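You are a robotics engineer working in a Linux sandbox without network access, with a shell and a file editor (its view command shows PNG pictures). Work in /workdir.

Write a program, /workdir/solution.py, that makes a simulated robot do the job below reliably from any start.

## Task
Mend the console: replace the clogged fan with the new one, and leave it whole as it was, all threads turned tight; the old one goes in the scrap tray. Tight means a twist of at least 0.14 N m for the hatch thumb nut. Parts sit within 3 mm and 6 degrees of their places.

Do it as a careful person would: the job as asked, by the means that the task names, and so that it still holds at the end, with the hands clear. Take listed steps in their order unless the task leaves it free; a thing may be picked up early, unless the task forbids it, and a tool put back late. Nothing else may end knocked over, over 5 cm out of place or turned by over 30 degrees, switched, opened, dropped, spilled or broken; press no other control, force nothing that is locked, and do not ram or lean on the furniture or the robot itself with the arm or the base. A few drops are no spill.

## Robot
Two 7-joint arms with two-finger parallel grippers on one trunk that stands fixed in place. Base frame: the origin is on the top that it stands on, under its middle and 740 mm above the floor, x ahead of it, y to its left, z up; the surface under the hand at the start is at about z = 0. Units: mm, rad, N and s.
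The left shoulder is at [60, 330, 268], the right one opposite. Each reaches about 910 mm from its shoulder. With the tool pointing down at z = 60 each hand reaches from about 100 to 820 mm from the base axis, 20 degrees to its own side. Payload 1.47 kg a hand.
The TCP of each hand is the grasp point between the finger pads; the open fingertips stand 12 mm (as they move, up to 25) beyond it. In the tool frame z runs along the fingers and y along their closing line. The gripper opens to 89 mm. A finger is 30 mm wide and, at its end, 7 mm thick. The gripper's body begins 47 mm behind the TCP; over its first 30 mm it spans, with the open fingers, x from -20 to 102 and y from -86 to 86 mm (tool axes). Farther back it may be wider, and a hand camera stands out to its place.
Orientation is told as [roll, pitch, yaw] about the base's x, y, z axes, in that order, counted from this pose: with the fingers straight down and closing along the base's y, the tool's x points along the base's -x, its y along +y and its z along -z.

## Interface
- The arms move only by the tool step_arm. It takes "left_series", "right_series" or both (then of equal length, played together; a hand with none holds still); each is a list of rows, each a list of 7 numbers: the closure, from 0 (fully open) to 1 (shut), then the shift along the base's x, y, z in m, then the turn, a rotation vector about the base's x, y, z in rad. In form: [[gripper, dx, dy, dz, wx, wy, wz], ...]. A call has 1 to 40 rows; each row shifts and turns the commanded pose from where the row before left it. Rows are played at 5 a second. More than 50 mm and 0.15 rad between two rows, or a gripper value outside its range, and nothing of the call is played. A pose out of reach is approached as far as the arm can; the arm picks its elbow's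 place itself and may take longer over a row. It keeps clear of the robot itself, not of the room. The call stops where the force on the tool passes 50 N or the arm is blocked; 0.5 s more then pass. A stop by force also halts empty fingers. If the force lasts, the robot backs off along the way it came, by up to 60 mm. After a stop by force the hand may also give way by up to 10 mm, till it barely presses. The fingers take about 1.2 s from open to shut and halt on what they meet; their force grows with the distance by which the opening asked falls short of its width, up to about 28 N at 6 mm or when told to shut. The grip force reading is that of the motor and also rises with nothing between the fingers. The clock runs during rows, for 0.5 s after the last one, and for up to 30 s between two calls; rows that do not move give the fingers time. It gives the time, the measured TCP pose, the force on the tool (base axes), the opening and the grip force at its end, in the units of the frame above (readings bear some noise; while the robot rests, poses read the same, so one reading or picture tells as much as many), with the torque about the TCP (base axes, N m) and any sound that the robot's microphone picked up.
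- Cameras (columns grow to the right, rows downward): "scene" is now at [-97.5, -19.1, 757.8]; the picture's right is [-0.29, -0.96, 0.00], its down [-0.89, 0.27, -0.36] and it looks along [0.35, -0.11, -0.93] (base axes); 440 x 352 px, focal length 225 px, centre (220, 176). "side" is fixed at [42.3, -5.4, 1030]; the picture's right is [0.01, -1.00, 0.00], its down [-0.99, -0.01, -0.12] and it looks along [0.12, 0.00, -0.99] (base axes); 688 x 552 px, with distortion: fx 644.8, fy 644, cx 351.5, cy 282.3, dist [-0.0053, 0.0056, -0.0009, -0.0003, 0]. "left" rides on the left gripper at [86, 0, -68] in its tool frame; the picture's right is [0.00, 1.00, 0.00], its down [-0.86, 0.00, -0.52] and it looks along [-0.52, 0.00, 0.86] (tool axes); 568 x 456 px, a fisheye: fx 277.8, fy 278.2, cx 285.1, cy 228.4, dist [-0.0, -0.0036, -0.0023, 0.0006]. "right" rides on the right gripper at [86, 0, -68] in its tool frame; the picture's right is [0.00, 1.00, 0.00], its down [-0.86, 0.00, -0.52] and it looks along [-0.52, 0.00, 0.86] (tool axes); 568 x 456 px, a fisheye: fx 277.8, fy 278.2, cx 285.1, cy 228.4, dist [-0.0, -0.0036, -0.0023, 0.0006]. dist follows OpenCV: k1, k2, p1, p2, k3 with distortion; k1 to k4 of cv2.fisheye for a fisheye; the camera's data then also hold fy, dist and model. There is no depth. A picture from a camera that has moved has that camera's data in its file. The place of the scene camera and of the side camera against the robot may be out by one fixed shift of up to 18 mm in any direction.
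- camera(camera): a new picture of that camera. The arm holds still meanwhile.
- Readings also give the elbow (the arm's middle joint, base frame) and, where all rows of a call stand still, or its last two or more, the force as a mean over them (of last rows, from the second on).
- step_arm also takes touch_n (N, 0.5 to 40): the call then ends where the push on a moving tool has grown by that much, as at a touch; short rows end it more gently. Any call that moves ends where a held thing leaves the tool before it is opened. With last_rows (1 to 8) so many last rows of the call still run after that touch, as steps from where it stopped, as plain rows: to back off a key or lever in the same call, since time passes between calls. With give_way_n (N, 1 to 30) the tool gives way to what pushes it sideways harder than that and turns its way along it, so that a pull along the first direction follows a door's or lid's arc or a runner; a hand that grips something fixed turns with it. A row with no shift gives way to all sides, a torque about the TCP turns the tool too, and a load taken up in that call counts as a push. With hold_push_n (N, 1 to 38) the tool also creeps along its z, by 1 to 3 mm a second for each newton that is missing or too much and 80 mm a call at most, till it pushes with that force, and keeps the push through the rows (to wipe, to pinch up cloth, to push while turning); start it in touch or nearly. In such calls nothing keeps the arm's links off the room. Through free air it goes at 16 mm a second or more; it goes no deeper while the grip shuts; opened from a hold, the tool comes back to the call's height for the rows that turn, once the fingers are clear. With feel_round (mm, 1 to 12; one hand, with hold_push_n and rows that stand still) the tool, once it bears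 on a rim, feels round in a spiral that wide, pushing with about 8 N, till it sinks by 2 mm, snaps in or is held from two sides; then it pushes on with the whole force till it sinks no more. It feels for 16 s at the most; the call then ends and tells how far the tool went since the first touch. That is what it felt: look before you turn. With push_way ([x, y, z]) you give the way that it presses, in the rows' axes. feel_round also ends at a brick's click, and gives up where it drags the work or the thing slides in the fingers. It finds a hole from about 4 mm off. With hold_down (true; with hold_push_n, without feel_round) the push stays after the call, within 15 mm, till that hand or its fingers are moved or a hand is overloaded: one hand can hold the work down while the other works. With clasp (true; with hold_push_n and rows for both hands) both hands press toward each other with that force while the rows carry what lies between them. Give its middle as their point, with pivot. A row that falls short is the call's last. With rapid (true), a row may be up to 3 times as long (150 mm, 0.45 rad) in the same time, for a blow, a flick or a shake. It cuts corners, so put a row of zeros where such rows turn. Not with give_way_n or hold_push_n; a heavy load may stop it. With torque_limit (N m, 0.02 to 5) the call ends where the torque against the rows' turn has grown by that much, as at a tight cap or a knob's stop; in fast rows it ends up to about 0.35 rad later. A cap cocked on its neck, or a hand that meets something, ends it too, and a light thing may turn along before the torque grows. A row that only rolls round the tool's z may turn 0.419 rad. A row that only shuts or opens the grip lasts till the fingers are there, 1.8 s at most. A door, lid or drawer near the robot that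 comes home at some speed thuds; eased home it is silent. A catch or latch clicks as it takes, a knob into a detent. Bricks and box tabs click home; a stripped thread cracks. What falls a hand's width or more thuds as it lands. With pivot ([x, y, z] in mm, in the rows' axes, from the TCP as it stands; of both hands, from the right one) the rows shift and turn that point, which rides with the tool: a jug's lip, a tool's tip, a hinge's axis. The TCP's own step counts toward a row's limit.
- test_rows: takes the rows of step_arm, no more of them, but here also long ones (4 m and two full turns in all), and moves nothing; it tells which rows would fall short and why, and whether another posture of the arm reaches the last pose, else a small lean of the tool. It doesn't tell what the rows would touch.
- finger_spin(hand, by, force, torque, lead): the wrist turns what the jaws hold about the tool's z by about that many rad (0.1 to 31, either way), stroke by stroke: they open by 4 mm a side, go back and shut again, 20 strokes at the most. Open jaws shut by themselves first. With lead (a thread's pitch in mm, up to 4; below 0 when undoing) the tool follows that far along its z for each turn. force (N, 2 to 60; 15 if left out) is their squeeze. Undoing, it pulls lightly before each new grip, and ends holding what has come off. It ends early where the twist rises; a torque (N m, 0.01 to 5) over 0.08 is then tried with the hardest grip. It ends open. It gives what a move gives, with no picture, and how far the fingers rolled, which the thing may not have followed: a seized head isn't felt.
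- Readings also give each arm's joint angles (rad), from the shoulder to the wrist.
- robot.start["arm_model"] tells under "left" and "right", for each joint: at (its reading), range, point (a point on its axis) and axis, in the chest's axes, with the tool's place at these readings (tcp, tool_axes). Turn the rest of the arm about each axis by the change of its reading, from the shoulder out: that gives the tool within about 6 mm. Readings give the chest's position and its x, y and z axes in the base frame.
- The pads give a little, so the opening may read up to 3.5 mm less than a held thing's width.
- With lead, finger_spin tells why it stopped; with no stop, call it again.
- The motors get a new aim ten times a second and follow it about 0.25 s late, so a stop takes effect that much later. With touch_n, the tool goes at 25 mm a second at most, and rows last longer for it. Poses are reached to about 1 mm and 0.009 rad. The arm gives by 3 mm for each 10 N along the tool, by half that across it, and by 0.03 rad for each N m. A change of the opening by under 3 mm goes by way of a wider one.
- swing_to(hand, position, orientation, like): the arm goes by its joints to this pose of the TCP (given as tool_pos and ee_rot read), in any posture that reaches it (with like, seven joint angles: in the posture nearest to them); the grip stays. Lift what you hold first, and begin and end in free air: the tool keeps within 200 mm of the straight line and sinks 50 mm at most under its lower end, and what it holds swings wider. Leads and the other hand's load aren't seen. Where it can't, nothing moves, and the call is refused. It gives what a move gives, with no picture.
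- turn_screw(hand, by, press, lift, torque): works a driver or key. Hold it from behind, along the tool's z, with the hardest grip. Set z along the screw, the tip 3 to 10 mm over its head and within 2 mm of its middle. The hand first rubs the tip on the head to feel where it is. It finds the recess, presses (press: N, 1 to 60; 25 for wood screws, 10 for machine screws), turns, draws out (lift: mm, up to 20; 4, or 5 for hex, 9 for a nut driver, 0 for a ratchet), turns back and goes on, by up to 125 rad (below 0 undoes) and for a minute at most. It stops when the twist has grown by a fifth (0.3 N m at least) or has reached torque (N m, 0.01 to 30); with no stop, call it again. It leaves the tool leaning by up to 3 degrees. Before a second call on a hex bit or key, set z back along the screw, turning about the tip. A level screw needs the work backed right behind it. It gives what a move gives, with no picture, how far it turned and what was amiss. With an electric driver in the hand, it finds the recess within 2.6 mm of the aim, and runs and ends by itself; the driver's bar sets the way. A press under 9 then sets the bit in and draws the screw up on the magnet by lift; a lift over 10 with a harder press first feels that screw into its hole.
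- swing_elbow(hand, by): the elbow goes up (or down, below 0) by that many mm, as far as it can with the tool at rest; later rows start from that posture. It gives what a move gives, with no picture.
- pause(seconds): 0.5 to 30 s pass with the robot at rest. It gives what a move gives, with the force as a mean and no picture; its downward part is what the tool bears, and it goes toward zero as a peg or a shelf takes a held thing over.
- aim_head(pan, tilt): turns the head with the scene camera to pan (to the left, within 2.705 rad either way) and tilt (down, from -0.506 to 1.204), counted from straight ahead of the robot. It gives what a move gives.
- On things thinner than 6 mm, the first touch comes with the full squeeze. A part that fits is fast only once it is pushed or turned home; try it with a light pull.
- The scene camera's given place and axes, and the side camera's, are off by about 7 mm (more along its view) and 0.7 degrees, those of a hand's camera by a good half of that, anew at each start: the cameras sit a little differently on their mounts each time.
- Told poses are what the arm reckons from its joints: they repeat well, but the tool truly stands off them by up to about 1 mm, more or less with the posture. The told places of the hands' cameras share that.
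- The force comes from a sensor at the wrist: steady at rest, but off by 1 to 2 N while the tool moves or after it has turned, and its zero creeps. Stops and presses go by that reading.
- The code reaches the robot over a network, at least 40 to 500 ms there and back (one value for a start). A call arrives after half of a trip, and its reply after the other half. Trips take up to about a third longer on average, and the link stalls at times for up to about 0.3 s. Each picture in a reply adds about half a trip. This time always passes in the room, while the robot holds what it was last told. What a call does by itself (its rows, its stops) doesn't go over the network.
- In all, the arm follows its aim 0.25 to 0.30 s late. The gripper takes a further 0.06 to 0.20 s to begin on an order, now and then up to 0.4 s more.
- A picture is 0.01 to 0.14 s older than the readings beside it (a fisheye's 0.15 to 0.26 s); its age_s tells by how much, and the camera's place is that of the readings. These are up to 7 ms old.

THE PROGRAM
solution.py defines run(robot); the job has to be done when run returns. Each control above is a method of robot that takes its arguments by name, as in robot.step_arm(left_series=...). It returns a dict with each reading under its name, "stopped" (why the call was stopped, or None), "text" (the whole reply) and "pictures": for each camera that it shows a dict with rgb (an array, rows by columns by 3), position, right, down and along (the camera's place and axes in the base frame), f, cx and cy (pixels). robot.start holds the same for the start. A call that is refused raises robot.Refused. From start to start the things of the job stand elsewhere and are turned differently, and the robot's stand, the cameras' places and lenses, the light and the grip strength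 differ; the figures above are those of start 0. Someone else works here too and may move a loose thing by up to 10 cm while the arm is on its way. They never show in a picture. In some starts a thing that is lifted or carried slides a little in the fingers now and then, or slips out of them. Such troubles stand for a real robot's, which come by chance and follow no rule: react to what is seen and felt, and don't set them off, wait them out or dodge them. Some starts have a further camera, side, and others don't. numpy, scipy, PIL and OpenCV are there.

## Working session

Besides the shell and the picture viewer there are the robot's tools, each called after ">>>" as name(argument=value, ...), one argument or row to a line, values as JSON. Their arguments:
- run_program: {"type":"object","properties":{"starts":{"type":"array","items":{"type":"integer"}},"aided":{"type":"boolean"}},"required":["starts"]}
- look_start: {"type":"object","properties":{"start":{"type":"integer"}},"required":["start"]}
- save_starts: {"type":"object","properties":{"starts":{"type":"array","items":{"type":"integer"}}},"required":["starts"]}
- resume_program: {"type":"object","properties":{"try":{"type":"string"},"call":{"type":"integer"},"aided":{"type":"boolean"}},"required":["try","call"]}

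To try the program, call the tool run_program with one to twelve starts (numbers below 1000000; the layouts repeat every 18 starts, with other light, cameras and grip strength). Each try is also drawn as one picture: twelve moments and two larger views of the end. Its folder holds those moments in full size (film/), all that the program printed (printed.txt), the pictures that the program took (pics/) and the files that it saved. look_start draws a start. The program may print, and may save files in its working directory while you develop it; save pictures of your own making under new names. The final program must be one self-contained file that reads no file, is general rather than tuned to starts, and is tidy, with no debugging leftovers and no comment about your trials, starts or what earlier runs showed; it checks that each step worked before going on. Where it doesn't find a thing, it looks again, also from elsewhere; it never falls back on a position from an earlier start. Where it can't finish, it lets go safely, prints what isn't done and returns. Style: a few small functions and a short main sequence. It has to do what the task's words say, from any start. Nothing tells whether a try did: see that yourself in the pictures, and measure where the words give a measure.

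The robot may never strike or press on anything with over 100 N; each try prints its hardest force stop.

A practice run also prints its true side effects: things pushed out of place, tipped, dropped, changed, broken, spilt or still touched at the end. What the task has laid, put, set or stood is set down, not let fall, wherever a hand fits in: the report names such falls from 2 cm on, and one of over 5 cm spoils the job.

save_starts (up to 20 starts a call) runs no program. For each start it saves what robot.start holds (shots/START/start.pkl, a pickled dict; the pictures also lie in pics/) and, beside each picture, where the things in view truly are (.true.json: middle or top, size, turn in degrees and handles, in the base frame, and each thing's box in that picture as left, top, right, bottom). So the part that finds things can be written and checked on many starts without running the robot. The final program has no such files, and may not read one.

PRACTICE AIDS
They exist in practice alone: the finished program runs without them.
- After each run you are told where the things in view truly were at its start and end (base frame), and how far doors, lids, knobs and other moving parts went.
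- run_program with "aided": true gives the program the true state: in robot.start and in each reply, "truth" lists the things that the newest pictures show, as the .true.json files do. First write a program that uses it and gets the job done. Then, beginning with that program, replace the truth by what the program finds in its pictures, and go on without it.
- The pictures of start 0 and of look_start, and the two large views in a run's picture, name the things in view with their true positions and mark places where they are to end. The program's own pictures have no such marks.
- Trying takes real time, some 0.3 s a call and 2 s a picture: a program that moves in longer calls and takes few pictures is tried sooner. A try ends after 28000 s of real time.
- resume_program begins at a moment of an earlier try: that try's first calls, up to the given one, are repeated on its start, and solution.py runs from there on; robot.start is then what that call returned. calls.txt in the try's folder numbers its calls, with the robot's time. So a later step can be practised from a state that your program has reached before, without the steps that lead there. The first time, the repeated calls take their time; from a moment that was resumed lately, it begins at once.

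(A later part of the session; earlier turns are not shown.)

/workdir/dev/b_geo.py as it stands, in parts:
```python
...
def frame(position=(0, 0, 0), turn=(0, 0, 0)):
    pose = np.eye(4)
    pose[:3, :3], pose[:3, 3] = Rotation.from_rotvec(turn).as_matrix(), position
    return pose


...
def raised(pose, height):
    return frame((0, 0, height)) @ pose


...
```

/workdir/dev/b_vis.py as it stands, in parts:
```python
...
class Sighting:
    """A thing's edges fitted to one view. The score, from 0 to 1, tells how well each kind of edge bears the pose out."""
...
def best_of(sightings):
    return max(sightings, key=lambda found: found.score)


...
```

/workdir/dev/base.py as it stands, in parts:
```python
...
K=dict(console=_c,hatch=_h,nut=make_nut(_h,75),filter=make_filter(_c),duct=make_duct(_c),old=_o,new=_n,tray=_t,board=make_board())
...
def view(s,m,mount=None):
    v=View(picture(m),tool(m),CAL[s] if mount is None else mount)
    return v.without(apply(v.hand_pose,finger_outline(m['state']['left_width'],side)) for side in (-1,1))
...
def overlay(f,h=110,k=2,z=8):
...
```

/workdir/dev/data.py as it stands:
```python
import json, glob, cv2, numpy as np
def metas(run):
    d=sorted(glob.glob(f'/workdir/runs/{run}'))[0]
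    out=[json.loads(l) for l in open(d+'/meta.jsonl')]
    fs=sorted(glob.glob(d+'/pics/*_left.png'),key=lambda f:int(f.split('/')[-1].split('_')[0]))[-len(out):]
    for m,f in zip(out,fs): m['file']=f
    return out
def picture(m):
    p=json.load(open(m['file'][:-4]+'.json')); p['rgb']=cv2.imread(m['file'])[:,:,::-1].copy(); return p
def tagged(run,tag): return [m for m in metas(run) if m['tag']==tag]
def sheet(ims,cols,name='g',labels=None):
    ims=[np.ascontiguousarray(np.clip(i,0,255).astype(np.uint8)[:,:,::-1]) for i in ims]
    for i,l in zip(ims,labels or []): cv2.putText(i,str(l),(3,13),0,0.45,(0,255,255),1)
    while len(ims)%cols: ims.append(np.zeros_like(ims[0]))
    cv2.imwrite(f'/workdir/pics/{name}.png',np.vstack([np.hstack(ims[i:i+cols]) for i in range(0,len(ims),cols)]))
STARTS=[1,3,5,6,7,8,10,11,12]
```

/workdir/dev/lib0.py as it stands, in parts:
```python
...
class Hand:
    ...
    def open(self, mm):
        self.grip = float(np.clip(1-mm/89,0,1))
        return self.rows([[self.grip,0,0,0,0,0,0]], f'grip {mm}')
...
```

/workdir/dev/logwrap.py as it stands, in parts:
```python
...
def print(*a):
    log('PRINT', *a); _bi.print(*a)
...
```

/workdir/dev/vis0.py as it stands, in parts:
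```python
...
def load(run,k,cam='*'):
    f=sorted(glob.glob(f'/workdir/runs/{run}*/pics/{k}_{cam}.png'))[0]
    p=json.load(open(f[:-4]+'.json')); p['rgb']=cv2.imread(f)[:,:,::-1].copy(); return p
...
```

View /workdir/pics/g.png

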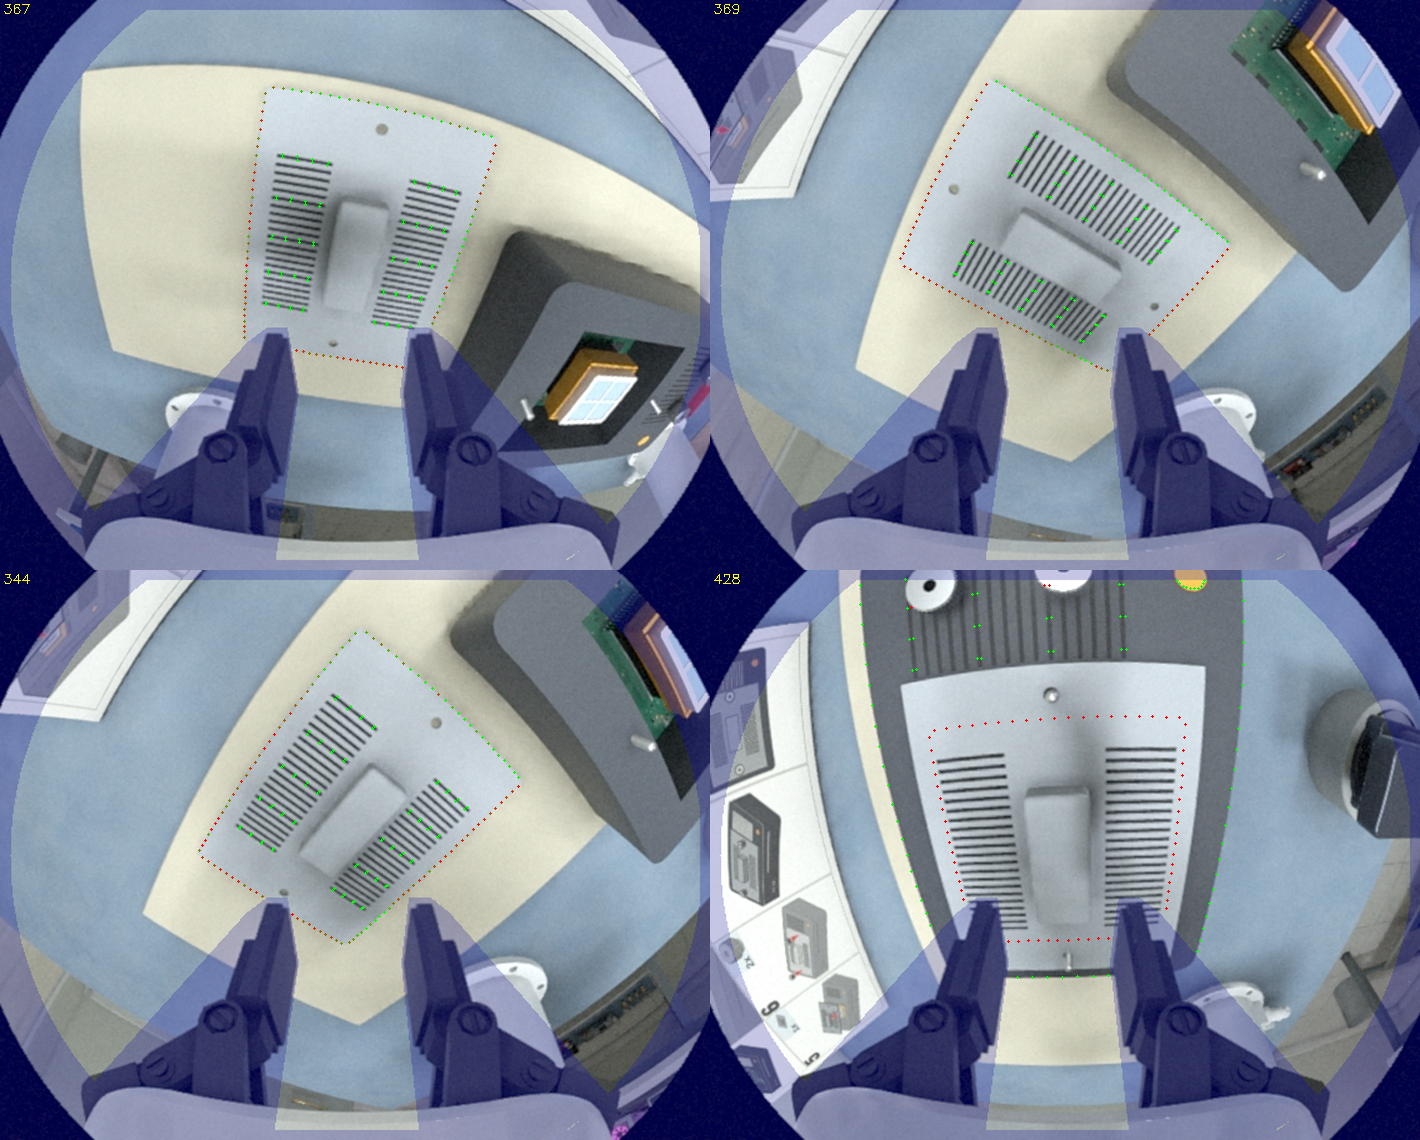

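```bash
cd /workdir/dev && cat > t21.py <<'E'
from base import *
ms=metas('019_start10'); by={m['n']:m for m in ms}
M=pickle.load(open('/tmp/m10.pkl','rb'))
ims=[];L=[]
for n,k in ((118,'old'),(132,'old'),(147,'old'),(166,'old'),(186,'old'),(230,'duct'),(250,'duct'),(332,'hatch')):
    v=view(0,by[n],M); P=v.hand_pose@frame((0,0,-K[k].grip_height))
    fs=[Sighting(v,K[k].edges,raised(P,-s),np.array([5,.3,3,.005,.005,.01])) for s in range(0,15,2)]
    print(n,k,[f'{f.score:.2f}' for f in fs]); f=best_of(fs); print('   ',(inv(P)@f.pose)[:3,3],f.score); ims.append(overlay(f,110,1.6)); L.append(n)
sheet(ims,4,labels=L)
E
python3 t21.py
```

```text
118 old ['0.82', '0.82', '0.56', '0.36', '0.36', '0.32', '0.29', '0.27']
    [-0.32  0.16 -0.98] 0.8210537796045684
132 old ['0.23', '0.21', '0.23', '0.17', '0.17', '0.22', '0.18', '0.23']
    [-0.83  0.01 -2.67] 0.23428683495648836
147 old ['0.24', '0.20', '0.26', '0.27', '0.85', '0.84', '0.84', '0.26']
    [ 0.26  0.15 -9.53] 0.8512829940786022
166 old ['0.83', '0.82', '0.83', '0.33', '0.32', '0.30', '0.35', '0.41']
    [ 0.42  0.06 -1.94] 0.8308422583754643
186 old ['0.84', '0.84', '0.30', '0.33', '0.24', '0.30', '0.38', '0.38']
    [ 0.62  0.17 -0.85] 0.8410783941583151
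230 duct ['0.97', '0.95', '0.38', '0.46', '0.46', '0.46', '0.45', '0.46']
    [ 0.86  0.1  -1.72] 0.9713029616648344
250 duct ['0.95', '0.95', '0.19', '0.41', '0.54', '0.46', '0.53', '0.57']
    [-0.24  0.1   0.22] 0.954026891742214
332 hatch ['0.29', '0.46', '0.36', '0.33', '0.99', '0.99', '0.99', '0.99']
    [  0.44   0.07 -11.38] 0.991843830018479
```

View /workdir/pics/g.png

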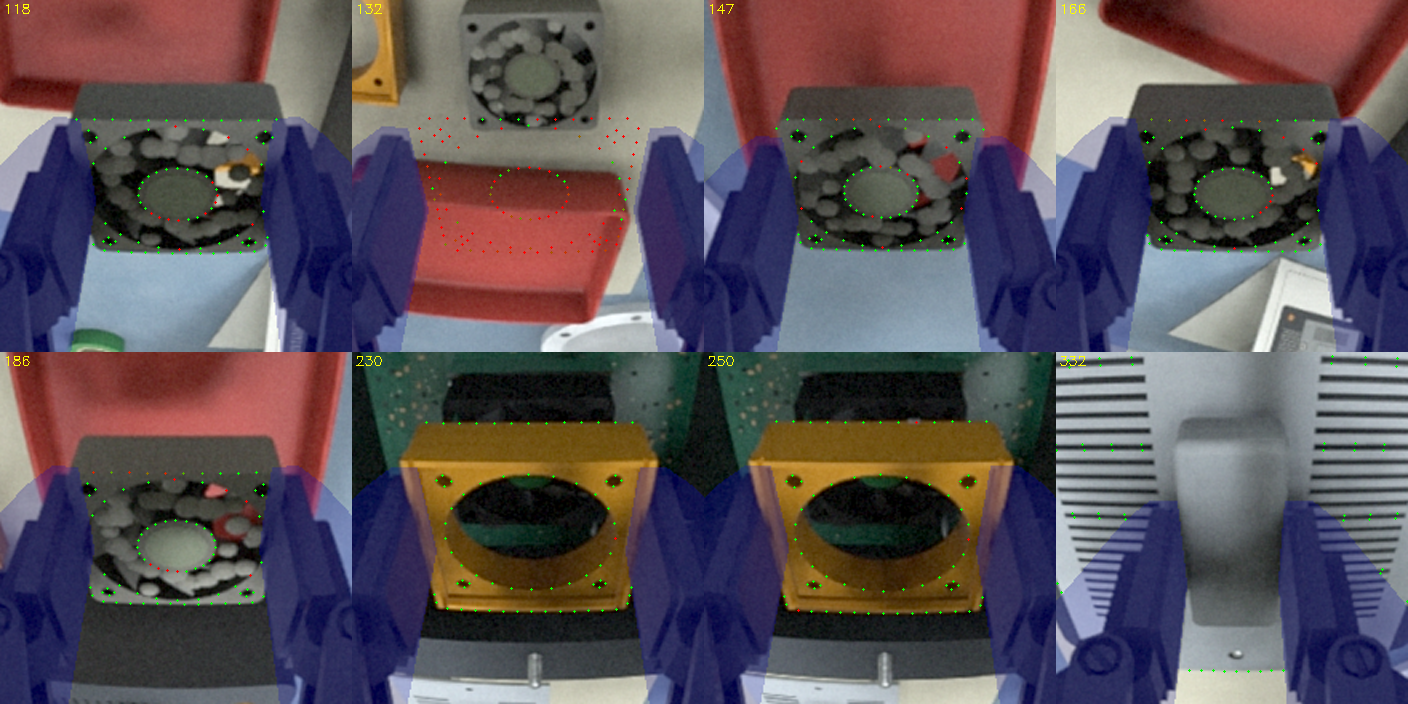

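```bash
cd /workdir/dev && python3 - <<'E'
from data import *
import collections
seen=set()
for s in range(1,14):
    try: ms=metas(f'017_start{s}')
    except Exception as e: continue
    for m in ms:
        for t in m['truth'] or []:
            key=(t['name'],tuple(sorted(t)))
            if key not in seen:
                seen.add(key); print(s,m['tag'],json.dumps(t)[:420])
E
cat t20.py; grep -B3 -A1 "left the tool" /workdir/runs/017_start*/log.txt | cut -c1-230 | sed 's/.workdir.runs.//' | head -50
```

```text
1 survey {"name": "new fan", "centre": [182.0, 248.0, 12.0], "size": [50.0, 50.0, 15.0], "yaw": 160.0, "tilt": 8, "foot_top_z": [0.0, 24.0]}
1 survey {"name": "service hatch", "centre": [287.0, 95.0, 83.0], "size": [176.0, 132.0, 19.0], "yaw": -90.0, "tilt": 0, "foot_top_z": [74.0, 93.0]}
1 survey {"name": "hatch thumb nut", "centre": [287.0, 170.0, 85.0], "size": [22.0, 22.0, 17.0], "yaw": -90.0, "tilt": 0, "foot_top_z": [77.0, 94.0]}
1 survey {"name": "scrap tray", "top": [257.0, -175.0, 10.0], "size": [120.0, 100.0], "yaw": -90.0}
1 survey {"name": "game console", "centre": [287.0, 65.0, 47.0], "size": [260.0, 170.0, 82.0], "yaw": -90.0, "tilt": 0, "foot_top_z": [6.0, 88.0]}
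1 survey {"name": "beige kit board", "centre": [312.0, 110.0, 3.0], "size": [760.0, 240.0, 6.0], "yaw": -90.0, "tilt": 0, "foot_top_z": [0.0, 6.0]}
1 survey {"name": "console leaflet", "centre": [571.0, 190.0, 133.0], "size": [420.0, 193.0, 265.0], "yaw": -92.0, "tilt": 0, "foot_top_z": [0.0, 265.0]}
1 survey {"name": "scrap tray", "centre": [257.0, -175.0, 20.0], "size": [130.0, 110.0, 28.0], "yaw": -90.0, "tilt": 0, "foot_top_z": [6.0, 34.0]}
1 survey {"name": "mug", "centre": [630.0, -350.0, 48.0], "size": [116.0, 78.0, 95.0], "yaw": -50.0, "tilt": 0, "foot_top_z": [0.0, 95.0], "handles": [[665.0, -391.0, 56.0]]}
1 gripped nut {"name": "insulating tape", "centre": [660.0, -210.0, 10.0], "size": [62.0, 62.0, 19.0], "yaw": -90.0, "tilt": 0, "foot_top_z": [0.0, 19.0]}
1 hover filter {"name": "dust filter", "centre": [286.0, 95.0, 67.0], "size": [50.0, 50.0, 12.0], "yaw": -90.0, "tilt": 0, "foot_top_z": [61.0, 73.0]}
1 hover filter {"name": "orange air duct", "centre": [286.0, 95.0, 57.0], "size": [57.0, 57.0, 16.0], "yaw": -90.0, "tilt": 0, "foot_top_z": [49.0, 65.0]}
1 hover filter {"name": "clogged fan", "centre": [286.0, 95.0, 42.0], "size": [50.0, 50.0, 15.0], "yaw": -90.0, "tilt": 0, "foot_top_z": [34.0, 49.0]}
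from base import *
ims=[];L=[]
for m in metas('017_start7'):
    c=[t for t in m['truth'] if t['name']=='clogged fan' and t['tilt']>3]
    if c and m['tag'] in('high old fan','seated fan','lifted old fan','over seat fan'):
        v=view(7,m); th=K['old']; th.pose=frame(); f=best_of(f for z in (5,30,55,76) for f in sight_anywhere(v,th,z,FREE))
        print(m['tag'],c[0],f.pose[:3,3],np.degrees(tilt_of(f.pose)),f.score); ims.append(overlay(f,70,2)); L.append(m['tag'])
sheet(ims,4,labels=L)
017_start13/log.txt-   pic lifted nut
017_start13/log.txt-       service hatch (287.0, -5.0, 84.0) -90.0 0
017_start13/log.txt-       hatch thumb nut (287.0, 71.0, 108.0) -177.0 0
017_start13/log.txt:#60 l 33r c1.00 d=[119.9,294.5,-79.9]  t=130.5 p=[397.3,341.0,134.2] r=[0.005,0.003,1.862] F=[-0.3,0.5,1.6] T=[0.01,-0.05,-0.06] w=0.0 q237=-0.4,-0.6,-1.1 e=22,391,557 | heard: thud / stopped in r
017_start13/log.txt-STOPPED nut
--
017_start4/log.txt-   pic lifted nut
017_start4/log.txt-       service hatch (287.0, 45.0, 84.0) -90.0 0
017_start4/log.txt-       hatch thumb nut (287.0, 121.0, 102.0) -179.0 0
017_start4/log.txt:#59 l 33r c1.00 d=[120.3,294.3,-77.5]  t=130.6 p=[369.0,320.5,134.5] r=[0.007,-0.002,2.69] F=[-3.8,0.6,1.2] T=[-0.05,-0.61,0.0] w=0.0 q237=-0.4,-0.2,-0.4 e=-9,354,557 | heard: thud / stopped in row
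017_start4/log.txt-STOPPED nut
--
017_start7/log.txt-#174 PIC
017_start7/log.txt-   pic high old fan
017_start7/log.txt-       clogged fan (286.0, -6.0, 112.0) -90.0 0
017_start7/log.txt:#175 l 12r c1.00 d=[-30.0,-269.3,6.3]  t=316.4 p=[263.4,-195.1,134.9] r=[-0.007,-0.007,3.138] F=[-1.9,-0.6,-0.5] T=[0.08,-0.2,-0.01] w=0.0 q237=0.4,0.2,1.2 e=134,182,516 | stopped in row 9 (left ha
017_start7/log.txt-#176 PIC
--
017_start7/log.txt-#379 PIC
017_start7/log.txt-   pic gripped nut
017_start7/log.txt-#380 l 2r c1.00 d=[0.0,0.0,4.0]  t=614.2 p=[408.2,-195.6,43.2] r=[-0.002,-0.002,1.579] F=[-0.3,0.0,-0.7] T=[-0.01,-0.04,-0.01] w=22.0 q237=0.8,0.2,-0.5 e=215,146,443
017_start7/log.txt:#381 l 7r c1.00 d=[-0.7,0.8,26.2]  t=616.2 p=[407.3,-194.4,69.5] r=[-0.002,-0.002,1.579] F=[0.1,0.2,-0.3] T=[-0.04,0.01,0.0] w=0.0 q237=0.7,0.2,-0.5 e=210,152,454 | stopped in row 7 (left hand): th
017_start7/log.txt-#382 PIC
```

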